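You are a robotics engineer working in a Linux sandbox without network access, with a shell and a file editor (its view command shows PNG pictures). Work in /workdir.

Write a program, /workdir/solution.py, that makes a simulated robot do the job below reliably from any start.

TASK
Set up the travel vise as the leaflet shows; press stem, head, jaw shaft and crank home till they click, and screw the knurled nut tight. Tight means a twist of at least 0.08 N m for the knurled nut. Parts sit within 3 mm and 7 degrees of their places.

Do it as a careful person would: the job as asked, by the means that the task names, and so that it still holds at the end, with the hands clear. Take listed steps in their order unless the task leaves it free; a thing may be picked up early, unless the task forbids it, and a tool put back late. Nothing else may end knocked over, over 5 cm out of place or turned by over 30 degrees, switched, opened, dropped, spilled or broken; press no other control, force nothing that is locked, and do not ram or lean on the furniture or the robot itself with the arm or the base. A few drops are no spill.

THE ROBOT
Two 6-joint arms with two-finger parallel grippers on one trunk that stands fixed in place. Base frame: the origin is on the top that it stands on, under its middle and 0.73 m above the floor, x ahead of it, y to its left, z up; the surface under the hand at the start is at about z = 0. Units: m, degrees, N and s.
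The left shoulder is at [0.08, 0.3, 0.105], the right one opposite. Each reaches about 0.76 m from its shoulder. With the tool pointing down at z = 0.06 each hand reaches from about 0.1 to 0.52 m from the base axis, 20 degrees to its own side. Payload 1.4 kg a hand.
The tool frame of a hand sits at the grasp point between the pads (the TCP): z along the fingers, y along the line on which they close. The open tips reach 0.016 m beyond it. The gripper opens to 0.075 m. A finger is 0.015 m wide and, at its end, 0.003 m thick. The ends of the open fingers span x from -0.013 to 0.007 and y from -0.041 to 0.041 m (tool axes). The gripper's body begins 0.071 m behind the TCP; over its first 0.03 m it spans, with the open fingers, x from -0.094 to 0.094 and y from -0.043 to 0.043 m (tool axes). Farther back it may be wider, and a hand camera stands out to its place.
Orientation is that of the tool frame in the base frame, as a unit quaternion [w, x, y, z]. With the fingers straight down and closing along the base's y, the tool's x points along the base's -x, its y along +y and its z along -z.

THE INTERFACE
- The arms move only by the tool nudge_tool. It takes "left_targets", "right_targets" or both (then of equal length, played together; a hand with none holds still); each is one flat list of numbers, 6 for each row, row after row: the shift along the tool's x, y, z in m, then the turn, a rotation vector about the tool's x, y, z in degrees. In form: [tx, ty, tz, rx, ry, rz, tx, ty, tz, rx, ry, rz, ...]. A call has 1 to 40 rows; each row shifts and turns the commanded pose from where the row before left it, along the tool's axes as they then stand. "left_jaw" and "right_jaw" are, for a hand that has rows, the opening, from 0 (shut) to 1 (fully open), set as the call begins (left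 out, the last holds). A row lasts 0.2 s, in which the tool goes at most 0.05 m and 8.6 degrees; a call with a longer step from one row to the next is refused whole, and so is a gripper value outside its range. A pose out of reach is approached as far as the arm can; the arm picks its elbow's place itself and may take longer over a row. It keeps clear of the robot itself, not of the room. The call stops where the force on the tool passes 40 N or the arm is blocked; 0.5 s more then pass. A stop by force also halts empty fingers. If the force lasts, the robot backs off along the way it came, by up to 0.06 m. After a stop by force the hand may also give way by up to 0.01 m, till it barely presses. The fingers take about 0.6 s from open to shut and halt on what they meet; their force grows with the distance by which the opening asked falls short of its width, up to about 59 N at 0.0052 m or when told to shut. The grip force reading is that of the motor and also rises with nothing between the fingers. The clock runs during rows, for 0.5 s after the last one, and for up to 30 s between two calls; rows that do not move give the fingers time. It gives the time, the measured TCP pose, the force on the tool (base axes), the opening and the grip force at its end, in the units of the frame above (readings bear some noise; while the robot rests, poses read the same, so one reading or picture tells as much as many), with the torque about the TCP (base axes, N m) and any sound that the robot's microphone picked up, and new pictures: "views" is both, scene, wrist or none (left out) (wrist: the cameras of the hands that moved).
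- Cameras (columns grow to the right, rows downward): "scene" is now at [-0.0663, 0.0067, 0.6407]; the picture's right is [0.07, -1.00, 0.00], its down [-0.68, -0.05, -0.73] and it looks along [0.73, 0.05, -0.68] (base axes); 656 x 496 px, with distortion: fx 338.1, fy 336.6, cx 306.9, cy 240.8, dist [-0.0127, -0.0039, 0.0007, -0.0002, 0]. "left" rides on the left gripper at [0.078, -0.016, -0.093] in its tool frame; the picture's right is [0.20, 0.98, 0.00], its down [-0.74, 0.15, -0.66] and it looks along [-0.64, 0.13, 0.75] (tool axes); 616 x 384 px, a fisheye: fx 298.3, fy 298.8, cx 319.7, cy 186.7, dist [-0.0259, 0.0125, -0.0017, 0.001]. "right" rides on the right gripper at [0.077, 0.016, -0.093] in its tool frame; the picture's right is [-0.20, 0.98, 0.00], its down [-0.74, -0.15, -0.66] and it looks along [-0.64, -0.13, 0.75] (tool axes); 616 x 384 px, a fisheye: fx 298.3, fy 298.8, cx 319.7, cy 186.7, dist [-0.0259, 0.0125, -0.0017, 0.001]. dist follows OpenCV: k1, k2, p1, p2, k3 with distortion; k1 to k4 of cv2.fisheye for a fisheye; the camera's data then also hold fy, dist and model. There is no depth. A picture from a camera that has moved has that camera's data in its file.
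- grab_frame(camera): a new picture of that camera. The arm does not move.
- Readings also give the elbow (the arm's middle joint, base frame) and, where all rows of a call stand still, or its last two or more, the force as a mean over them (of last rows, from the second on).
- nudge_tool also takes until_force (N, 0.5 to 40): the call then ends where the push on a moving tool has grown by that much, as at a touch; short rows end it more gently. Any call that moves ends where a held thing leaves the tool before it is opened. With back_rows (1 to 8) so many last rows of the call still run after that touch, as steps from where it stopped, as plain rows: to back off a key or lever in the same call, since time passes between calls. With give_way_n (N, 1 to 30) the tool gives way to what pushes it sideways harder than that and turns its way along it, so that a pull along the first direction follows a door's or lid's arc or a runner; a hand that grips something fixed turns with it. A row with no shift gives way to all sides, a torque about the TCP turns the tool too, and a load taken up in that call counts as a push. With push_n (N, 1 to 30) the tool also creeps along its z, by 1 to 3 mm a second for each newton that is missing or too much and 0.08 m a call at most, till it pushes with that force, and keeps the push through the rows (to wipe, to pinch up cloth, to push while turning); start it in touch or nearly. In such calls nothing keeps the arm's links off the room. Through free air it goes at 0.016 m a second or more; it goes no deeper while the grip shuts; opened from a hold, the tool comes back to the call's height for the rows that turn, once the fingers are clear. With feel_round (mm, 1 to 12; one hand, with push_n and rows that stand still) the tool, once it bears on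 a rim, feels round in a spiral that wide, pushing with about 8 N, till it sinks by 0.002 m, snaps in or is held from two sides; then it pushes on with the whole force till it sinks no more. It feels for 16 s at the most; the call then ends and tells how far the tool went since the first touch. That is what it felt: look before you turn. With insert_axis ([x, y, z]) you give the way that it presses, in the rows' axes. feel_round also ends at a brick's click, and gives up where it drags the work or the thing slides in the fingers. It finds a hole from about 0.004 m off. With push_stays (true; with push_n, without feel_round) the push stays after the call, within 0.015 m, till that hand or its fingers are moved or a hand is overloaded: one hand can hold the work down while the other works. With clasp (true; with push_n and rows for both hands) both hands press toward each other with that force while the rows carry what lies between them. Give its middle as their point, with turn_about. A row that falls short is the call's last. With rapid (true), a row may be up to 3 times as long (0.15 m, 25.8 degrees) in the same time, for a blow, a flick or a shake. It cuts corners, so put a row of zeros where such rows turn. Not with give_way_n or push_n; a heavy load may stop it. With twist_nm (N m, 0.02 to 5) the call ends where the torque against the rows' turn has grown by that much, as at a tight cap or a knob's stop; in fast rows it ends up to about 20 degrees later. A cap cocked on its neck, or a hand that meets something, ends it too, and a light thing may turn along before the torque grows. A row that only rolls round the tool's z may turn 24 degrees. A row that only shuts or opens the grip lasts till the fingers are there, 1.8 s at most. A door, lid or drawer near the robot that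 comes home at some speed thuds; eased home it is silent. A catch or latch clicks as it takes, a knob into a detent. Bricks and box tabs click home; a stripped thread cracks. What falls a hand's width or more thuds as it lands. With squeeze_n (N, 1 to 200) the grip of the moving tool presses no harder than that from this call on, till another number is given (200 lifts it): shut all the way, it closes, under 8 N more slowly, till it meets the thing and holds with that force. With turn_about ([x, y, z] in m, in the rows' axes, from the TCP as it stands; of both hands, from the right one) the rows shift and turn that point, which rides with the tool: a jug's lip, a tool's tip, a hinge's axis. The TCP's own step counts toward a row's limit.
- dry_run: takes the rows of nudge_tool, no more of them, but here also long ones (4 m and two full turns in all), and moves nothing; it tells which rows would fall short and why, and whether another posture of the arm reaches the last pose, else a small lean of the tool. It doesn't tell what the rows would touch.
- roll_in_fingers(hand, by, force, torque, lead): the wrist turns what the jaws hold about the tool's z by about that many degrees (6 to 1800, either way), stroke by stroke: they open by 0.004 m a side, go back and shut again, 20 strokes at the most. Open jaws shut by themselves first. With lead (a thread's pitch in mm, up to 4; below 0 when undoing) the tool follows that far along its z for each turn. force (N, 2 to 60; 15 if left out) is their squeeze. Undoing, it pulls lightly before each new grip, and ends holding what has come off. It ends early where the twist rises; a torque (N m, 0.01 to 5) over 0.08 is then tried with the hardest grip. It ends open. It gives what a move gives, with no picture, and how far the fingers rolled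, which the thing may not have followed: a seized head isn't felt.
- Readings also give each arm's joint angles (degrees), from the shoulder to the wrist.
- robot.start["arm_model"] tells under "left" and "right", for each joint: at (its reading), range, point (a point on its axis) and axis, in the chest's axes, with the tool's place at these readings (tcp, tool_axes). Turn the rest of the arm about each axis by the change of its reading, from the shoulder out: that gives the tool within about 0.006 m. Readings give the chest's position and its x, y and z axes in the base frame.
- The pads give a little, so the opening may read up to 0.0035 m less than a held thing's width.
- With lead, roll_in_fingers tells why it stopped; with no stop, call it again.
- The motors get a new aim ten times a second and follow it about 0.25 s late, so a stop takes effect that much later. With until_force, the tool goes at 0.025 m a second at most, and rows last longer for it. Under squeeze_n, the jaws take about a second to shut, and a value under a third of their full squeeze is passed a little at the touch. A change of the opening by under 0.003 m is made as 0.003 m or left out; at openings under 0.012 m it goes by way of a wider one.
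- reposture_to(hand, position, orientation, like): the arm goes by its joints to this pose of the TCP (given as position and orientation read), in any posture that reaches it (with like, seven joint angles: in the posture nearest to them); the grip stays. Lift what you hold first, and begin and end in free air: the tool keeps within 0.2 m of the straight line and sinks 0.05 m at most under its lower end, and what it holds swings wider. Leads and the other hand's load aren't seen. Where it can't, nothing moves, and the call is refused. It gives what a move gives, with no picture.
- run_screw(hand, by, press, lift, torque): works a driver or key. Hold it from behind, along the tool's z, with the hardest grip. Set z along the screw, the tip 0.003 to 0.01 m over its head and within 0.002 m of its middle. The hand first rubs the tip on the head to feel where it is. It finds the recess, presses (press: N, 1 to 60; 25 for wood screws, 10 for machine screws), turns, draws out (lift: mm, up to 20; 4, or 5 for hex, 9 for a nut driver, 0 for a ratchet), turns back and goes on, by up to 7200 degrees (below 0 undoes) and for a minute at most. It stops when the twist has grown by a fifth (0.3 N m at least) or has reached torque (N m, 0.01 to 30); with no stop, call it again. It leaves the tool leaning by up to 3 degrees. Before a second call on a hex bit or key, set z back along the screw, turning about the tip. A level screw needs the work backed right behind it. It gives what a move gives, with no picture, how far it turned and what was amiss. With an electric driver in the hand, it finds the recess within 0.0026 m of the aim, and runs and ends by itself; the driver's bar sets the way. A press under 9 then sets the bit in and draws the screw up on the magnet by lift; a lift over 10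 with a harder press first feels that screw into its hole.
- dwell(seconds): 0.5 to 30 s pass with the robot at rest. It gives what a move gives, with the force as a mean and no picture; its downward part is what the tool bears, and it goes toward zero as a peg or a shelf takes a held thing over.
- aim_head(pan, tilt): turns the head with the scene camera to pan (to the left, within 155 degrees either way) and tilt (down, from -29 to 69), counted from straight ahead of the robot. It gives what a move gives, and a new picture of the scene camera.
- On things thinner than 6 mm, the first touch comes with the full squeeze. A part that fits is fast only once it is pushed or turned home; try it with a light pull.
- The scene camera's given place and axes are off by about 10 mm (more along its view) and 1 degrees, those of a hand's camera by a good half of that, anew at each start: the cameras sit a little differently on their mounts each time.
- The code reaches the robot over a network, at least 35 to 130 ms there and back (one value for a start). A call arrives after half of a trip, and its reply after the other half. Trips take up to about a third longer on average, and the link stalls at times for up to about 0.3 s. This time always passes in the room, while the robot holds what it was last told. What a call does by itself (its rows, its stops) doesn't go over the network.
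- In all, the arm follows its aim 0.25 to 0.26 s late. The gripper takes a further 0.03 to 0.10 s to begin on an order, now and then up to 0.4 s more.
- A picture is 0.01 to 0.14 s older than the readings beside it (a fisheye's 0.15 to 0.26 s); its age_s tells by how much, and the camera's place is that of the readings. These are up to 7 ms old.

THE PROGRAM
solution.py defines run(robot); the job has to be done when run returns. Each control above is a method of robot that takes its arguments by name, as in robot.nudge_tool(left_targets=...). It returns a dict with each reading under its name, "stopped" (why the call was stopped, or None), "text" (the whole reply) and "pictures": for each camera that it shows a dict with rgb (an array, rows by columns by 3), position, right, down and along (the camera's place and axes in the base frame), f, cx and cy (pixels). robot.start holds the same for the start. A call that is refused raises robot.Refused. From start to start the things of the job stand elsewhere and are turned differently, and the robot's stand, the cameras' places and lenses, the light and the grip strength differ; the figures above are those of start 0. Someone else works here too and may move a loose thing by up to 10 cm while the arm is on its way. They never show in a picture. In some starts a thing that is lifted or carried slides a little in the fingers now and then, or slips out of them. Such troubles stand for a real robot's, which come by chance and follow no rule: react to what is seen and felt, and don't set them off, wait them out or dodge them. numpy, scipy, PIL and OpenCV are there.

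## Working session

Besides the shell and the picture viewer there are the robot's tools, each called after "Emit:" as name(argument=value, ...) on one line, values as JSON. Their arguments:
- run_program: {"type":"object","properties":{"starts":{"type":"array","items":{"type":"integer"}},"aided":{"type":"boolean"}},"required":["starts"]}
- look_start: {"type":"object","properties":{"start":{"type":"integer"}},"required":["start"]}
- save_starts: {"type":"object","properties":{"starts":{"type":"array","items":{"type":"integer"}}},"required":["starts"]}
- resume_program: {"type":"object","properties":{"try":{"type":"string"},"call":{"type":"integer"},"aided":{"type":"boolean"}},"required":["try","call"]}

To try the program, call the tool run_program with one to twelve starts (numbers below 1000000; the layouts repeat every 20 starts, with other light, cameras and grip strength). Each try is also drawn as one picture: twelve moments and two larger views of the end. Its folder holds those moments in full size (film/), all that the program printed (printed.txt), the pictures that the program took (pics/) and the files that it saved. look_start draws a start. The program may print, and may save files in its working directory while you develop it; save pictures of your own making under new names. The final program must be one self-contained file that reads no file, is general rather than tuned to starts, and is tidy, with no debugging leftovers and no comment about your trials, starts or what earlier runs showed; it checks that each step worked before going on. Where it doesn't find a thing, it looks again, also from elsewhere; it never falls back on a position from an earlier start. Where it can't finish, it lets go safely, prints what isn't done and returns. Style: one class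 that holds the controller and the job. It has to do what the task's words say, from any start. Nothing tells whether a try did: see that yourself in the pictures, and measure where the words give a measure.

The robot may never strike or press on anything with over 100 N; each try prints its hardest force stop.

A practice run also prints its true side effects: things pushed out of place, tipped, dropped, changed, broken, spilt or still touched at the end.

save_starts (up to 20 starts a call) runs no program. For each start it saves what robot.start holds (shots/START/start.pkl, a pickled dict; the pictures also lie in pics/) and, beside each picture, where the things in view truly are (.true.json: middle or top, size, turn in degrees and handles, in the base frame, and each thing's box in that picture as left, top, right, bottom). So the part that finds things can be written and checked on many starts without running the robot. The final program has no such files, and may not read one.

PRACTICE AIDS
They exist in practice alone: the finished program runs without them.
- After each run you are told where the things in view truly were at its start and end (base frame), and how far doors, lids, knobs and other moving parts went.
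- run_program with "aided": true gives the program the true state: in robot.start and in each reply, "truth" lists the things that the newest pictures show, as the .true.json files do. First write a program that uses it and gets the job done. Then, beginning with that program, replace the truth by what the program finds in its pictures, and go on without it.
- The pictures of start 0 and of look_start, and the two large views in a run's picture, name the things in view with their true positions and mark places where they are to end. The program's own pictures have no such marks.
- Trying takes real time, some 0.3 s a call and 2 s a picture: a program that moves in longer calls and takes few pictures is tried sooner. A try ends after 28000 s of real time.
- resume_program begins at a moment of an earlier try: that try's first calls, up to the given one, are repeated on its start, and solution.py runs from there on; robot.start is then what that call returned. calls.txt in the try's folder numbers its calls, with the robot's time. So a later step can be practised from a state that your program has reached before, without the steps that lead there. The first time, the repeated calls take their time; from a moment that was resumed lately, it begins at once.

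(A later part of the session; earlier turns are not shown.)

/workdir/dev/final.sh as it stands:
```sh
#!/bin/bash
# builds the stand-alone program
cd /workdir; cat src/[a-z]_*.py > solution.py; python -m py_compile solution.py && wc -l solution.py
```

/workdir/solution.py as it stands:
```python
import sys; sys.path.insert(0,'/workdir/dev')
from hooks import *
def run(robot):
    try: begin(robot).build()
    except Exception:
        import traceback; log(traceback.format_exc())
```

Emit:
run_program(starts=[161,162,163,164,165,168,170,172,173,176,178,179], aided=true)

```text
start 161: the program ran to its end; ended at 1487 s after 1124 calls; force stops 0; side effects: none; picture: runs/063_start161/film.png
truly, at the start (base frame, m): vise pedestal middle [0.139, -0.016, 0.016], turned -90.0 degrees; brass sleeve middle [0.205, 0.293, 0.018], turned 168.0 degrees; bobbin rest middle [0.212, -0.185, 0.023], turned -19.0 degrees; sight screen middle [0.335, -0.294, 0.033], turned -4.0 degrees; square stem middle [0.435, 0.22, 0.06], turned -90.0 degrees; vise head middle [0.399, -0.115, 0.011], turned -121.0 degrees; jaw shaft middle [0.255, 0.02, 0.024], turned 90.0 degrees; rotary crank middle [0.295, 0.127, 0.008], turned 48.0 degrees; knurled nut middle [0.254, -0.106, 0.007], turned -123.0 degrees; sun gear middle [0.34, 0.365, 0.021], turned -80.0 degrees; planet gear middle [0.425, 0.375, 0.006], turned -67.0 degrees; crank knob middle [0.268, 0.362, 0.01], turned -90.0 degrees; planet gear middle [0.355, 0.44, 0.006], turned -44.0 degrees; planet gear middle [0.435, 0.455, 0.006], turned -90.0 degrees; crank arm middle [0.264, 0.447, 0.009], turned -102.0 degrees; pin cap middle [0.253, 0.54, 0.006], turned -90.0 degrees
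truly, at the end (base frame, m): vise pedestal middle [0.178, -0.093, 0.016], turned -82.0 degrees; brass sleeve middle [0.173, -0.058, 0.05], turned 9.0 degrees; bobbin rest middle [0.182, -0.122, 0.089], turned -82.0 degrees; sight screen middle [0.199, -0.111, 0.113], turned -82.0 degrees; vise head middle [0.173, -0.058, 0.129], turned -83.0 degrees; jaw shaft middle [0.176, -0.09, 0.134], turned 8.0 degrees; rotary crank middle [0.169, -0.026, 0.121], turned 78.0 degrees; knurled nut middle [0.173, -0.059, 0.151], turned -166.0 degrees; crank knob middle [0.268, 0.362, 0.01], turned -90.0 degrees; sun gear middle [0.34, 0.365, 0.021], turned -80.0 degrees; crank arm middle [0.264, 0.447, 0.009], turned -102.0 degrees; planet gear middle [0.355, 0.44, 0.006], turned -44.0 degrees; pin cap middle [0.253, 0.54, 0.006], turned -90.0 degrees; planet gear middle [0.425, 0.375, 0.006], turned -67.0 degrees; planet gear middle [0.435, 0.455, 0.006], turned -90.0 degrees; pin cap middle [0.249, 0.595, 0.006], turned -90.0 degrees
the pedestal is in place
the stem is in place
the sleeve is in place
the rest is in place
the screen is in place
the head is in place
the shaft is in place
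the crank is in place
the nut is in place
the vise is set up

start 162: the program ran to its end; ended at 1561 s after 1168 calls; force stops 0; side effects: none; picture: runs/063_start162/film.png
truly, at the start (base frame, m): vise pedestal middle [0.393, -0.033, 0.016], turned -35.0 degrees; brass sleeve middle [0.391, 0.251, 0.018], turned 13.0 degrees; bobbin rest middle [0.338, -0.212, 0.023], turned -55.0 degrees; sight screen middle [0.135, 0.04, 0.033], turned -113.0 degrees; square stem middle [0.435, 0.22, 0.06], turned -90.0 degrees; vise head middle [0.336, 0.147, 0.011], turned -147.0 degrees; jaw shaft middle [0.255, 0.02, 0.024], turned 90.0 degrees; rotary crank middle [0.225, 0.168, 0.008], turned -1.0 degrees; knurled nut middle [0.415, 0.14, 0.007], turned -155.0 degrees; sun gear middle [0.34, 0.365, 0.021], turned -80.0 degrees; planet gear middle [0.425, 0.375, 0.006], turned -67.0 degrees; crank knob middle [0.268, 0.362, 0.01], turned -90.0 degrees; planet gear middle [0.355, 0.44, 0.006], turned -44.0 degrees; planet gear middle [0.435, 0.455, 0.006], turned -90.0 degrees; crank arm middle [0.264, 0.447, 0.009], turned -102.0 degrees; pin cap middle [0.253, 0.54, 0.006], turned -90.0 degrees
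truly, at the end (base frame, m): vise pedestal middle [0.186, -0.098, 0.016], turned -75.0 degrees; brass sleeve middle [0.177, -0.064, 0.05], turned 16.0 degrees; bobbin rest middle [0.196, -0.125, 0.089], turned -73.0 degrees; sight screen middle [0.212, -0.113, 0.113], turned -73.0 degrees; vise head middle [0.177, -0.064, 0.129], turned -76.0 degrees; jaw shaft middle [0.185, -0.095, 0.134], turned 15.0 degrees; rotary crank middle [0.169, -0.032, 0.12], turned 47.0 degrees; knurled nut middle [0.177, -0.065, 0.151], turned -167.0 degrees; crank knob middle [0.268, 0.362, 0.01], turned -90.0 degrees; crank arm middle [0.264, 0.447, 0.009], turned -102.0 degrees; sun gear middle [0.34, 0.365, 0.021], turned -80.0 degrees; planet gear middle [0.355, 0.44, 0.006], turned -44.0 degrees; pin cap middle [0.253, 0.54, 0.006], turned -90.0 degrees; planet gear middle [0.425, 0.375, 0.006], turned -67.0 degrees; planet gear middle [0.435, 0.455, 0.006], turned -90.0 degrees; pin cap middle [0.249, 0.595, 0.006], turned -90.0 degrees
the pedestal is in place
trouble: stopped in row 26 (left hand): the held thing left the tool; the commanded pose is now the measured one
the stem is in place
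the sleeve is in place
the rest is in place
the screen is in place
the head is in place
the shaft is in place
the crank is in place
the nut is in place
the vise is set up

start 163: the program ran to its end; ended at 1421 s after 1076 calls; force stops 0; side effects: none; picture: runs/063_start163/film.png
truly, at the start (base frame, m): vise pedestal middle [0.185, -0.028, 0.016], turned -113.0 degrees; brass sleeve middle [0.499, -0.01, 0.018], turned -8.0 degrees; bobbin rest middle [0.264, -0.191, 0.023], turned -32.0 degrees; sight screen middle [0.432, -0.277, 0.033], turned 17.0 degrees; square stem middle [0.485, 0.17, 0.06], turned -90.0 degrees; vise head middle [0.375, -0.047, 0.011], turned -46.0 degrees; jaw shaft middle [0.305, -0.03, 0.024], turned 90.0 degrees; rotary crank middle [0.359, 0.174, 0.008], turned -30.0 degrees; knurled nut middle [0.198, 0.198, 0.007], turned 132.0 degrees; sun gear middle [0.39, 0.315, 0.021], turned -80.0 degrees; crank knob middle [0.318, 0.312, 0.01], turned -90.0 degrees; planet gear middle [0.475, 0.325, 0.006], turned -67.0 degrees; planet gear middle [0.405, 0.39, 0.006], turned -44.0 degrees; crank arm middle [0.314, 0.397, 0.009], turned -102.0 degrees; planet gear middle [0.485, 0.405, 0.006], turned -90.0 degrees; pin cap middle [0.303, 0.49, 0.006], turned -90.0 degrees
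truly, at the end (base frame, m): vise pedestal middle [0.186, -0.099, 0.016], turned -77.0 degrees; brass sleeve middle [0.178, -0.065, 0.05], turned 13.0 degrees; bobbin rest middle [0.193, -0.127, 0.089], turned -77.0 degrees; sight screen middle [0.21, -0.115, 0.113], turned -77.0 degrees; vise head middle [0.178, -0.065, 0.129], turned -79.0 degrees; jaw shaft middle [0.184, -0.096, 0.134], turned 30.0 degrees; rotary crank middle [0.172, -0.032, 0.12], turned 113.0 degrees; knurled nut middle [0.178, -0.065, 0.151], turned 113.0 degrees; crank arm middle [0.314, 0.397, 0.009], turned -102.0 degrees; crank knob middle [0.318, 0.312, 0.01], turned -90.0 degrees; pin cap middle [0.303, 0.49, 0.006], turned -90.0 degrees; sun gear middle [0.39, 0.315, 0.021], turned -80.0 degrees; planet gear middle [0.405, 0.39, 0.006], turned -44.0 degrees; pin cap middle [0.299, 0.545, 0.006], turned -90.0 degrees; gear base middle [0.41, 0.54, 0.018], turned -90.0 degrees; planet gear middle [0.475, 0.325, 0.006], turned -67.0 degrees
trouble: stopped in row 1 (left hand): the held thing left the tool; the commanded pose is now the measured one
the pedestal is in place
the stem is in place
the sleeve is in place
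the rest is in place
the screen is in place
the head is in place
the shaft is in place
the crank is in place
the nut is in place
the vise is set up

start 164: the program ran to its end; ended at 1369 s after 1078 calls; force stops 0; side effects: none; picture: runs/063_start164/film.png
truly, at the start (base frame, m): vise pedestal middle [0.193, 0.167, 0.016], turned 31.0 degrees; brass sleeve middle [0.453, 0.081, 0.018], turned 71.0 degrees; bobbin rest middle [0.186, -0.026, 0.023], turned 47.0 degrees; sight screen middle [0.436, -0.209, 0.033], turned -83.0 degrees; square stem middle [0.485, 0.22, 0.06], turned -90.0 degrees; vise head middle [0.463, 0.003, 0.011], turned -110.0 degrees; jaw shaft middle [0.305, 0.02, 0.024], turned 90.0 degrees; rotary crank middle [0.261, 0.328, 0.008], turned -99.0 degrees; knurled nut middle [0.365, -0.056, 0.007], turned 91.0 degrees; sun gear middle [0.39, 0.365, 0.021], turned -80.0 degrees; crank knob middle [0.318, 0.362, 0.01], turned -90.0 degrees; planet gear middle [0.475, 0.375, 0.006], turned -67.0 degrees; planet gear middle [0.405, 0.44, 0.006], turned -44.0 degrees; crank arm middle [0.314, 0.447, 0.009], turned -102.0 degrees; planet gear middle [0.485, 0.455, 0.006], turned -90.0 degrees; pin cap middle [0.303, 0.54, 0.006], turned -90.0 degrees
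truly, at the end (base frame, m): vise pedestal middle [0.186, -0.096, 0.016], turned -75.0 degrees; brass sleeve middle [0.177, -0.062, 0.05], turned 14.0 degrees; bobbin rest middle [0.194, -0.124, 0.089], turned -75.0 degrees; sight screen middle [0.21, -0.111, 0.113], turned -75.0 degrees; square stem middle [0.177, -0.062, 0.066], turned -165.0 degrees; vise head middle [0.177, -0.062, 0.129], turned -77.0 degrees; jaw shaft middle [0.183, -0.093, 0.134], turned -156.0 degrees; rotary crank middle [0.17, -0.03, 0.12], turned 12.0 degrees; knurled nut middle [0.176, -0.062, 0.151], turned 47.0 degrees; crank knob middle [0.318, 0.362, 0.01], turned -90.0 degrees; crank arm middle [0.314, 0.447, 0.009], turned -102.0 degrees; sun gear middle [0.39, 0.365, 0.021], turned -80.0 degrees; pin cap middle [0.303, 0.54, 0.006], turned -90.0 degrees; planet gear middle [0.405, 0.44, 0.006], turned -44.0 degrees; pin cap middle [0.299, 0.595, 0.006], turned -90.0 degrees; planet gear middle [0.475, 0.375, 0.006], turned -67.0 degrees
the pedestal is in place
the stem is in place
the sleeve is in place
the rest is in place
the screen is in place
the head is in place
the shaft is in place
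the crank is in place
the nut is in place
the vise is set up

start 165: the program ran to its end; ended at 1260 s after 990 calls; force stops 0; side effects: none; picture: runs/063_start165/film.png
truly, at the start (base frame, m): vise pedestal middle [0.433, -0.068, 0.016], turned 78.0 degrees; brass sleeve middle [0.462, 0.052, 0.018], turned 66.0 degrees; bobbin rest middle [0.201, -0.099, 0.023], turned -94.0 degrees; sight screen middle [0.386, -0.276, 0.033], turned 68.0 degrees; square stem middle [0.485, 0.12, 0.06], turned -90.0 degrees; vise head middle [0.359, 0.189, 0.011], turned -136.0 degrees; jaw shaft middle [0.305, -0.08, 0.024], turned 90.0 degrees; rotary crank middle [0.329, 0.066, 0.008], turned 112.0 degrees; knurled nut middle [0.222, 0.012, 0.007], turned -79.0 degrees; sun gear middle [0.39, 0.265, 0.021], turned -80.0 degrees; planet gear middle [0.405, 0.34, 0.006], turned -44.0 degrees; crank knob middle [0.318, 0.262, 0.01], turned -90.0 degrees; planet gear middle [0.475, 0.275, 0.006], turned -67.0 degrees; crank arm middle [0.314, 0.347, 0.009], turned -102.0 degrees; planet gear middle [0.485, 0.355, 0.006], turned -90.0 degrees; pin cap middle [0.303, 0.44, 0.006], turned -90.0 degrees
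truly, at the end (base frame, m): vise pedestal middle [0.181, -0.094, 0.016], turned -84.0 degrees; brass sleeve middle [0.177, -0.06, 0.05], turned 6.0 degrees; bobbin rest middle [0.185, -0.123, 0.089], turned -84.0 degrees; sight screen middle [0.203, -0.114, 0.113], turned -84.0 degrees; vise head middle [0.177, -0.06, 0.129], turned -86.0 degrees; jaw shaft middle [0.18, -0.092, 0.134], turned 76.0 degrees; rotary crank middle [0.175, -0.027, 0.12], turned 43.0 degrees; knurled nut middle [0.177, -0.06, 0.151], turned -93.0 degrees; pin cap middle [0.303, 0.44, 0.006], turned -90.0 degrees; crank arm middle [0.314, 0.347, 0.009], turned -102.0 degrees; pin cap middle [0.299, 0.495, 0.006], turned -90.0 degrees; crank knob middle [0.318, 0.262, 0.01], turned -90.0 degrees; planet gear middle [0.405, 0.34, 0.006], turned -44.0 degrees; sun gear middle [0.39, 0.265, 0.021], turned -80.0 degrees; gear base middle [0.41, 0.49, 0.018], turned -90.0 degrees; planet gear middle [0.485, 0.355, 0.006], turned -90.0 degrees
the pedestal is in place
the stem is in place
the sleeve is in place
the rest is in place
the screen is in place
the head is in place
the shaft is in place
the crank is in place
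the nut is in place
the vise is set up

start 168: the program ran to its end; ended at 1396 s after 1033 calls; force stops 0; side effects: none; picture: runs/063_start168/film.png
truly, at the start (base frame, m): vise pedestal middle [0.43, -0.117, 0.016], turned 46.0 degrees; brass sleeve middle [0.404, -0.243, 0.018], turned -12.0 degrees; bobbin rest middle [0.278, -0.329, 0.023], turned -78.0 degrees; sight screen middle [0.495, -0.361, 0.033], turned -24.0 degrees; square stem middle [0.485, 0.12, 0.06], turned -90.0 degrees; vise head middle [0.303, 0.141, 0.011], turned -11.0 degrees; jaw shaft middle [0.305, -0.08, 0.024], turned 90.0 degrees; rotary crank middle [0.552, 0.2, 0.008], turned -114.0 degrees; knurled nut middle [0.214, -0.015, 0.007], turned -163.0 degrees; sun gear middle [0.39, 0.265, 0.021], turned -80.0 degrees; planet gear middle [0.405, 0.34, 0.006], turned -44.0 degrees; planet gear middle [0.475, 0.275, 0.006], turned -67.0 degrees; crank knob middle [0.318, 0.262, 0.01], turned -90.0 degrees; crank arm middle [0.314, 0.347, 0.009], turned -102.0 degrees; planet gear middle [0.485, 0.355, 0.006], turned -90.0 degrees; pin cap middle [0.303, 0.44, 0.006], turned -90.0 degrees
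truly, at the end (base frame, m): vise pedestal middle [0.19, -0.088, 0.016], turned -76.0 degrees; brass sleeve middle [0.181, -0.054, 0.05], turned 14.0 degrees; bobbin rest middle [0.197, -0.116, 0.089], turned -76.0 degrees; sight screen middle [0.213, -0.104, 0.113], turned -76.0 degrees; vise head middle [0.181, -0.054, 0.129], turned -77.0 degrees; jaw shaft middle [0.188, -0.085, 0.134], turned 13.0 degrees; rotary crank middle [0.174, -0.022, 0.12], turned 22.0 degrees; knurled nut middle [0.181, -0.054, 0.151], turned -27.0 degrees; crank arm middle [0.314, 0.347, 0.009], turned -102.0 degrees; pin cap middle [0.303, 0.44, 0.006], turned -90.0 degrees; pin cap middle [0.299, 0.495, 0.006], turned -90.0 degrees; crank knob middle [0.318, 0.262, 0.01], turned -90.0 degrees; planet gear middle [0.405, 0.34, 0.006], turned -44.0 degrees; sun gear middle [0.39, 0.265, 0.021], turned -80.0 degrees; gear base middle [0.41, 0.49, 0.018], turned -90.0 degrees; planet gear middle [0.485, 0.355, 0.006], turned -90.0 degrees
the pedestal is in place
the stem is in place
the sleeve is in place
the rest is in place
the screen is in place
the head is in place
the shaft is in place
the crank is in place
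the nut is in place
the vise is set up

start 170: the program ran to its end; ended at 1364 s after 1093 calls; force stops 0; side effects: none; picture: runs/063_start170/film.png
truly, at the start (base frame, m): vise pedestal middle [0.4, -0.058, 0.016], turned -96.0 degrees; brass sleeve middle [0.329, 0.105, 0.018], turned 116.0 degrees; bobbin rest middle [0.188, -0.095, 0.023], turned -87.0 degrees; sight screen middle [0.409, -0.256, 0.033], turned 129.0 degrees; square stem middle [0.485, 0.17, 0.06], turned -90.0 degrees; vise head middle [0.5, 0.049, 0.011], turned -46.0 degrees; jaw shaft middle [0.305, -0.03, 0.024], turned 90.0 degrees; rotary crank middle [0.284, 0.188, 0.008], turned -81.0 degrees; knurled nut middle [0.425, 0.132, 0.007], turned -173.0 degrees; sun gear middle [0.39, 0.315, 0.021], turned -80.0 degrees; crank knob middle [0.318, 0.312, 0.01], turned -90.0 degrees; planet gear middle [0.475, 0.325, 0.006], turned -67.0 degrees; planet gear middle [0.405, 0.39, 0.006], turned -44.0 degrees; crank arm middle [0.314, 0.397, 0.009], turned -102.0 degrees; planet gear middle [0.485, 0.405, 0.006], turned -90.0 degrees; pin cap middle [0.303, 0.49, 0.006], turned -90.0 degrees
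truly, at the end (base frame, m): vise pedestal middle [0.18, -0.094, 0.016], turned -75.0 degrees; brass sleeve middle [0.172, -0.06, 0.05], turned 104.0 degrees; bobbin rest middle [0.187, -0.122, 0.089], turned -76.0 degrees; sight screen middle [0.204, -0.11, 0.113], turned -76.0 degrees; vise head middle [0.171, -0.06, 0.129], turned -77.0 degrees; jaw shaft middle [0.178, -0.092, 0.134], turned 49.0 degrees; rotary crank middle [0.165, -0.028, 0.121], turned 31.0 degrees; knurled nut middle [0.171, -0.061, 0.151], turned 170.0 degrees; crank arm middle [0.314, 0.397, 0.009], turned -102.0 degrees; crank knob middle [0.318, 0.312, 0.01], turned -90.0 degrees; pin cap middle [0.303, 0.49, 0.006], turned -90.0 degrees; sun gear middle [0.39, 0.315, 0.021], turned -80.0 degrees; planet gear middle [0.405, 0.39, 0.006], turned -44.0 degrees; pin cap middle [0.299, 0.545, 0.006], turned -90.0 degrees; gear base middle [0.41, 0.54, 0.018], turned -90.0 degrees; planet gear middle [0.475, 0.325, 0.006], turned -67.0 degrees
the pedestal is in place
the stem is in place
the sleeve is in place
the rest is in place
the screen is in place
the head is in place
the shaft is in place
the crank is in place
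the nut is in place
the vise is set up

start 172: the program ran to its end; ended at 1268 s after 951 calls; force stops 0; side effects: none; picture: runs/063_start172/film.png
truly, at the start (base frame, m): vise pedestal middle [0.419, -0.216, 0.016], turned 138.0 degrees; brass sleeve middle [0.44, 0.035, 0.018], turned -139.0 degrees; bobbin rest middle [0.245, -0.36, 0.023], turned -105.0 degrees; sight screen middle [0.443, -0.441, 0.033], turned 156.0 degrees; square stem middle [0.485, -0.03, 0.06], turned -90.0 degrees; vise head middle [0.226, -0.173, 0.011], turned 175.0 degrees; jaw shaft middle [0.305, -0.23, 0.024], turned 90.0 degrees; rotary crank middle [0.252, -0.031, 0.008], turned 78.0 degrees; knurled nut middle [0.586, 0.026, 0.007], turned -75.0 degrees; gear base middle [0.41, 0.34, 0.018], turned -90.0 degrees; pin cap middle [0.303, 0.29, 0.006], turned -90.0 degrees; planet gear middle [0.405, 0.19, 0.006], turned -44.0 degrees; pin cap middle [0.299, 0.345, 0.006], turned -90.0 degrees; planet gear middle [0.485, 0.205, 0.006], turned -90.0 degrees; crank arm middle [0.314, 0.197, 0.009], turned -102.0 degrees; sun gear middle [0.39, 0.115, 0.021], turned -80.0 degrees
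truly, at the end (base frame, m): vise pedestal middle [0.19, -0.094, 0.016], turned -76.0 degrees; brass sleeve middle [0.182, -0.06, 0.05], turned -167.0 degrees; bobbin rest middle [0.197, -0.122, 0.089], turned -76.0 degrees; sight screen middle [0.213, -0.11, 0.113], turned -76.0 degrees; square stem middle [0.181, -0.06, 0.066], turned -76.0 degrees; vise head middle [0.181, -0.06, 0.129], turned -77.0 degrees; jaw shaft middle [0.188, -0.091, 0.134], turned -164.0 degrees; rotary crank middle [0.174, -0.028, 0.12], turned -151.0 degrees; knurled nut middle [0.181, -0.06, 0.151], turned -140.0 degrees; pin cap middle [0.299, 0.345, 0.006], turned -90.0 degrees; pin cap middle [0.303, 0.29, 0.006], turned -90.0 degrees; planet carrier middle [0.328, 0.508, 0.004], turned -65.0 degrees; gear base middle [0.41, 0.34, 0.018], turned -90.0 degrees; crank arm middle [0.314, 0.197, 0.009], turned -102.0 degrees; ring gear middle [0.45, 0.53, 0.006], turned -76.0 degrees; planet gear middle [0.405, 0.19, 0.006], turned -44.0 degrees
the pedestal is in place
the stem is in place
the sleeve is in place
the rest is in place
the screen is in place
the head is in place
the shaft is in place
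the crank is in place
the nut is in place
the vise is set up

start 173: the program ran to its end; ended at 1252 s after 982 calls; force stops 0; side effects: none; picture: runs/063_start173/film.png
truly, at the start (base frame, m): vise pedestal middle [0.128, -0.008, 0.016], turned 77.0 degrees; brass sleeve middle [0.303, -0.043, 0.018], turned -54.0 degrees; bobbin rest middle [0.378, -0.267, 0.023], turned -89.0 degrees; sight screen middle [0.403, -0.03, 0.033], turned -140.0 degrees; square stem middle [0.435, 0.22, 0.06], turned -90.0 degrees; vise head middle [0.331, 0.101, 0.011], turned -163.0 degrees; jaw shaft middle [0.255, 0.02, 0.024], turned 90.0 degrees; rotary crank middle [0.223, 0.193, 0.008], turned 39.0 degrees; knurled nut middle [0.16, 0.099, 0.007], turned -81.0 degrees; sun gear middle [0.34, 0.365, 0.021], turned -80.0 degrees; planet gear middle [0.425, 0.375, 0.006], turned -67.0 degrees; crank knob middle [0.268, 0.362, 0.01], turned -90.0 degrees; planet gear middle [0.355, 0.44, 0.006], turned -44.0 degrees; planet gear middle [0.435, 0.455, 0.006], turned -90.0 degrees; crank arm middle [0.264, 0.447, 0.009], turned -102.0 degrees; pin cap middle [0.253, 0.54, 0.006], turned -90.0 degrees
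truly, at the end (base frame, m): vise pedestal middle [0.197, -0.095, 0.016], turned -74.0 degrees; brass sleeve middle [0.187, -0.061, 0.05], turned -75.0 degrees; bobbin rest middle [0.204, -0.123, 0.089], turned -75.0 degrees; sight screen middle [0.221, -0.111, 0.113], turned -75.0 degrees; square stem middle [0.187, -0.061, 0.066], turned -165.0 degrees; vise head middle [0.187, -0.061, 0.129], turned -76.0 degrees; jaw shaft middle [0.195, -0.092, 0.134], turned 117.0 degrees; rotary crank middle [0.179, -0.029, 0.12], turned 143.0 degrees; knurled nut middle [0.187, -0.061, 0.151], turned -159.0 degrees; crank knob middle [0.268, 0.362, 0.01], turned -90.0 degrees; crank arm middle [0.264, 0.447, 0.009], turned -102.0 degrees; sun gear middle [0.34, 0.365, 0.021], turned -80.0 degrees; planet gear middle [0.355, 0.44, 0.006], turned -44.0 degrees; pin cap middle [0.253, 0.54, 0.006], turned -90.0 degrees; planet gear middle [0.425, 0.375, 0.006], turned -67.0 degrees; pin cap middle [0.249, 0.595, 0.006], turned -90.0 degrees
the pedestal is in place
the stem is in place
the sleeve is in place
the rest is in place
the screen is in place
the head is in place
the shaft is in place
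the crank is in place
the nut is in place
the vise is set up

start 176: the program ran to its end; ended at 1367 s after 1059 calls; force stops 0; side effects: none; picture: runs/063_start176/film.png
truly, at the start (base frame, m): vise pedestal middle [0.377, 0.035, 0.016], turned 9.0 degrees; brass sleeve middle [0.39, 0.148, 0.018], turned -37.0 degrees; bobbin rest middle [0.239, -0.158, 0.023], turned -28.0 degrees; sight screen middle [0.455, -0.286, 0.033], turned -3.0 degrees; square stem middle [0.435, 0.22, 0.06], turned -90.0 degrees; vise head middle [0.307, 0.179, 0.011], turned -124.0 degrees; jaw shaft middle [0.255, 0.02, 0.024], turned 90.0 degrees; rotary crank middle [0.181, 0.038, 0.008], turned 157.0 degrees; knurled nut middle [0.417, -0.156, 0.007], turned -146.0 degrees; sun gear middle [0.34, 0.365, 0.021], turned -80.0 degrees; planet gear middle [0.425, 0.375, 0.006], turned -67.0 degrees; crank knob middle [0.268, 0.362, 0.01], turned -90.0 degrees; planet gear middle [0.355, 0.44, 0.006], turned -44.0 degrees; planet gear middle [0.435, 0.455, 0.006], turned -90.0 degrees; crank arm middle [0.264, 0.447, 0.009], turned -102.0 degrees; pin cap middle [0.253, 0.54, 0.006], turned -90.0 degrees
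truly, at the end (base frame, m): vise pedestal middle [0.191, -0.094, 0.016], turned -75.0 degrees; brass sleeve middle [0.182, -0.06, 0.05], turned -77.0 degrees; bobbin rest middle [0.198, -0.122, 0.089], turned -76.0 degrees; sight screen middle [0.215, -0.11, 0.113], turned -76.0 degrees; vise head middle [0.182, -0.06, 0.129], turned -77.0 degrees; jaw shaft middle [0.189, -0.091, 0.134], turned 13.0 degrees; rotary crank middle [0.174, -0.028, 0.12], turned -85.0 degrees; knurled nut middle [0.182, -0.06, 0.151], turned 171.0 degrees; crank knob middle [0.268, 0.362, 0.01], turned -90.0 degrees; crank arm middle [0.264, 0.447, 0.009], turned -102.0 degrees; sun gear middle [0.34, 0.365, 0.021], turned -80.0 degrees; planet gear middle [0.355, 0.44, 0.006], turned -44.0 degrees; pin cap middle [0.253, 0.54, 0.006], turned -90.0 degrees; planet gear middle [0.425, 0.375, 0.006], turned -67.0 degrees; pin cap middle [0.249, 0.595, 0.006], turned -90.0 degrees; planet gear middle [0.435, 0.455, 0.006], turned -90.0 degrees
the pedestal is in place
the stem is in place
the sleeve is in place
the rest is in place
the screen is in place
the head is in place
the shaft is in place
the crank is in place
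the nut is in place
the vise is set up

start 178: the program ran to its end; ended at 1571 s after 1124 calls; force stops 0; side effects: none; picture: runs/063_start178/film.png
truly, at the start (base frame, m): vise pedestal middle [0.438, -0.356, 0.016], turned -107.0 degrees; brass sleeve middle [0.361, -0.09, 0.018], turned -112.0 degrees; bobbin rest middle [0.195, -0.435, 0.023], turned -97.0 degrees; sight screen middle [0.415, -0.551, 0.033], turned -178.0 degrees; square stem middle [0.485, -0.13, 0.06], turned -90.0 degrees; vise head middle [0.395, -0.148, 0.011], turned 163.0 degrees; jaw shaft middle [0.305, -0.33, 0.024], turned 90.0 degrees; rotary crank middle [0.317, -0.215, 0.008], turned -39.0 degrees; knurled nut middle [0.47, -0.206, 0.007], turned -112.0 degrees; gear base middle [0.41, 0.24, 0.018], turned -90.0 degrees; pin cap middle [0.299, 0.245, 0.006], turned -90.0 degrees; planet carrier middle [0.328, 0.408, 0.004], turned -65.0 degrees; pin cap middle [0.303, 0.19, 0.006], turned -90.0 degrees; ring gear middle [0.45, 0.43, 0.006], turned -76.0 degrees; planet gear middle [0.405, 0.09, 0.006], turned -44.0 degrees; planet gear middle [0.485, 0.105, 0.006], turned -90.0 degrees
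truly, at the end (base frame, m): vise pedestal middle [0.185, -0.094, 0.016], turned -75.0 degrees; brass sleeve middle [0.176, -0.061, 0.05], turned -165.0 degrees; bobbin rest middle [0.193, -0.122, 0.089], turned -75.0 degrees; sight screen middle [0.209, -0.11, 0.113], turned -75.0 degrees; square stem middle [0.176, -0.061, 0.066], turned -75.0 degrees; vise head middle [0.176, -0.061, 0.129], turned -76.0 degrees; jaw shaft middle [0.183, -0.092, 0.134], turned -121.0 degrees; rotary crank middle [0.168, -0.029, 0.12], turned 6.0 degrees; knurled nut middle [0.176, -0.061, 0.151], turned -3.0 degrees; planet carrier middle [0.328, 0.408, 0.004], turned -65.0 degrees; pin cap middle [0.299, 0.245, 0.006], turned -90.0 degrees; ring gear middle [0.45, 0.43, 0.006], turned -76.0 degrees; pin cap middle [0.303, 0.19, 0.006], turned -90.0 degrees; gear base middle [0.41, 0.24, 0.018], turned -90.0 degrees; crank arm middle [0.314, 0.097, 0.009], turned -102.0 degrees; travel vise leaflet middle [0.63, -0.367, 0.133], turned -90.0 degrees
the pedestal is in place
the stem is in place
the sleeve is in place
trouble: stopped in row 6 (right hand): the held thing left the tool; the commanded pose is now the measured one
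the rest is in place
the screen is in place
trouble: stopped in row 1 (left hand): the held thing left the tool; the commanded pose is now the measured one
the head is in place
the shaft is in place
the crank is in place
the nut is in place
the vise is set up

start 179: the program ran to its end; ended at 1389 s after 1108 calls; force stops 0; side effects: none; picture: runs/063_start179/film.png
truly, at the start (base frame, m): vise pedestal middle [0.333, 0.21, 0.016], turned -17.0 degrees; brass sleeve middle [0.474, 0.162, 0.018], turned 68.0 degrees; bobbin rest middle [0.235, -0.132, 0.023], turned 14.0 degrees; sight screen middle [0.428, -0.136, 0.033], turned 3.0 degrees; square stem middle [0.485, 0.22, 0.06], turned -90.0 degrees; vise head middle [0.568, 0.297, 0.011], turned -27.0 degrees; jaw shaft middle [0.305, 0.02, 0.024], turned 90.0 degrees; rotary crank middle [0.484, 0.319, 0.008], turned 168.0 degrees; knurled nut middle [0.353, -0.003, 0.007], turned 36.0 degrees; sun gear middle [0.39, 0.365, 0.021], turned -80.0 degrees; crank knob middle [0.318, 0.362, 0.01], turned -90.0 degrees; planet gear middle [0.475, 0.375, 0.006], turned -67.0 degrees; planet gear middle [0.405, 0.44, 0.006], turned -44.0 degrees; crank arm middle [0.314, 0.447, 0.009], turned -102.0 degrees; planet gear middle [0.485, 0.455, 0.006], turned -90.0 degrees; pin cap middle [0.303, 0.54, 0.006], turned -90.0 degrees
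truly, at the end (base frame, m): vise pedestal middle [0.194, -0.096, 0.016], turned -75.0 degrees; brass sleeve middle [0.185, -0.062, 0.05], turned 15.0 degrees; bobbin rest middle [0.202, -0.124, 0.089], turned -75.0 degrees; sight screen middle [0.219, -0.112, 0.113], turned -75.0 degrees; vise head middle [0.185, -0.062, 0.129], turned -77.0 degrees; jaw shaft middle [0.193, -0.093, 0.134], turned 12.0 degrees; rotary crank middle [0.178, -0.03, 0.12], turned -153.0 degrees; knurled nut middle [0.185, -0.062, 0.151], turned -8.0 degrees; crank knob middle [0.318, 0.362, 0.01], turned -90.0 degrees; crank arm middle [0.314, 0.447, 0.009], turned -102.0 degrees; sun gear middle [0.39, 0.365, 0.021], turned -80.0 degrees; pin cap middle [0.303, 0.54, 0.006], turned -90.0 degrees; planet gear middle [0.405, 0.44, 0.006], turned -44.0 degrees; pin cap middle [0.299, 0.595, 0.006], turned -90.0 degrees; planet gear middle [0.475, 0.375, 0.006], turned -67.0 degrees; planet gear middle [0.485, 0.455, 0.006], turned -90.0 degrees
the pedestal is in place
the stem is in place
the sleeve is in place
the rest is in place
the screen is in place
the head is in place
the shaft is in place
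the crank is in place
the nut is in place
the vise is set up
```

```bash
cd /workdir && python dev/sum.py 063 2>&1 | cut -c1-220 | head -150
```

```text
063_start161 R> L> R L =set_pe(121); L 20N [T-0.2] =stem(84); L seek [T-1.6] =sleeve(79); L [T-0.9] =rest(60); R [T1.0] =screen(67); L> L seek 18N [T-0.2] =head(143); R high254 16N [T-1.2] =shaft(133); R> high213 L high2
063_start162 R> R =set_pe(69); L
   !! 87 stopped in row 26 (left hand): the held thing left the tool drive < follow < follow < travel < insert < insert < mount
    L> R [T2.8] R 18N [T-0.2] =stem(147); L high212 seek [T-0.3] =sleeve(92); R high201 [T-0.8] =rest(59); R [T2.0] =screen(78); L> L seek 20N [T-0.5] =head(118); R R 16N~ [T0.4] =shaft(134); R> L seek 18N [T1.4] =crank(
063_start163 L>
   !! 23 stopped in row 1 (left hand): the held thing left the tool drive < glide < settle < settle < put < fetch < set_pedestal
    R =set_pe(62); L [T1.0] L 20N [T0.2] =stem(102); R [T-0.6] =sleeve(104); L [T-0.4] =rest(64); R [T1.0] =screen(59); R> R> R high275 seek 18N [T-0.6] =head(152); R 16N [T-0.4] =shaft(111); R> L 12N [T0.7] =crank(127);
063_start164 L> R =set_pe(77); L [T1.3] L 20N [T0.1] =stem(105); L [T-0.7] =sleeve(78); L [T-1.2] =rest(60); R?? R seek [T1.3] =screen(82); R> L seek 18N [T-0.2] =head(121); R 16N [T0.4] =shaft(107); L> L> L 18N [T-0.9] 
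063_start165 L> L> L high244 =set_pe(105); L 6N [T1.0] =stem(69); L [T-0.8] =sleeve(60); L high200 seek [T0.0] =rest(59); R [T2.3] =screen(62); L> L seek 18N [T-0.3] =head(110); R seek 16N [T-0.8] =shaft(113); L> L 18N [
063_start168 L> R =set_pe(70); L 20N [T0.2] =stem(65); R [T-0.2] =sleeve(110); R? R [T0.0] =rest(76); R [T0.0] =screen(62); R> L seek 20N [T-0.1] =head(121); R high216 seek 16N [T-1.2] =shaft(125); ? L> L seek 18N [T0.9]
063_start170 L> L =set_pe(71); L seek 18N [T0.4] =stem(83); L seek [T-0.3] =sleeve(101); L [T0.0] =rest(54); R seek [T1.0] =screen(70); R> L seek 18N [T-0.1] =head(141); R 16N [T-0.1] =shaft(107); R> L seek 22N [T2.3] =c
063_start172 L> R> R =set_pe(97); R 14N [T-0.8] =stem(63); R [T-1.2] =sleeve(89); R [T-0.3] =rest(56); R [T0.8] =screen(57); L> L high208 18N [T-1.2] =head(97); R 16N [T-0.6] =shaft(101); L 16N [T0.3] =crank(91); L> R th
063_start173 R =set_pe(34); L [T0.7] L 20N [T0.3] =stem(97); L high211 seek [T0.2] =sleeve(75); R high200 [T-0.0] =rest(61); R [T1.2] =screen(62); L> L 18N [T-0.9] =head(116); L> R 16N [T-0.1] =shaft(133); R> L 14N [T-1.
063_start176 L> L> R =set_pe(109); L seek 20N [T-0.2] =stem(82); L high211 seek [T-0.3] =sleeve(89); L [T-1.2] =rest(63); R seek [T0.1] =screen(62); L> L seek 18N [T-0.8] =head(134); R 18N [T0.4] =shaft(118); L 22N [T0.8
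063_start178 R =set_pe(36); R 14N [T-0.1] =stem(66); L [T-0.5] =sleeve(78); R
   !! 201 stopped in row 6 (right hand): the held thing left the tool drive < follow < follow < travel < insert < insert < mount
    NONE R> R> L [T-1.1] =rest(181); R [T1.1] =screen(59); R> L>
   !! 473 stopped in row 1 (left hand): the held thing left the tool drive < follow < follow < travel < put < fetch < mount
    L> R 18N [T-0.5] =head(169); R 16N~ [T0.5] =shaft(108); R> high203 L seek 18N [T-0.0] =crank(145); R threadT screw 111 steps  1 4 0 7 10 20 12 -9 [T0.4] =nut(279) 
063_start179 L> L =set_pe(62); L [T1.3] L 20N [T0.2] =stem(104); L high211 [T-0.6] =sleeve(75); L [T-1.4] =rest(63); R [T0.5] =screen(59); NONE L> R> R high219 seek 18N [T-0.3] =head(216); R 16N [T-0.3] =shaft(117); L> L
```

```bash
cd /workdir && bash dev/final.sh && wc -l solution.py && python dev/lint.py; python -c "import ast;ast.parse(open('solution.py').read())"; grep -n "open(\|pickle\|truth\|imwrite\|os\.\|^import\|^from\|^class" solution.py
```

```text
2375 solution.py
2375 solution.py
unused def run
unused def __init__
long route 43
long plan 57
no docstring: ['__init__', 'wanted', 'clear', 'holds']
blank runs [] lines 2375
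7:import itertools
8:import re
9:from types import SimpleNamespace as Record
11:import cv2
12:import numpy as np
13:from scipy.sparse.csgraph import connected_components
14:from scipy.spatial import ConvexHull, KDTree
15:from scipy.spatial.distance import cdist
16:from scipy.spatial.transform import Rotation
914:class ViseBuilder:
```

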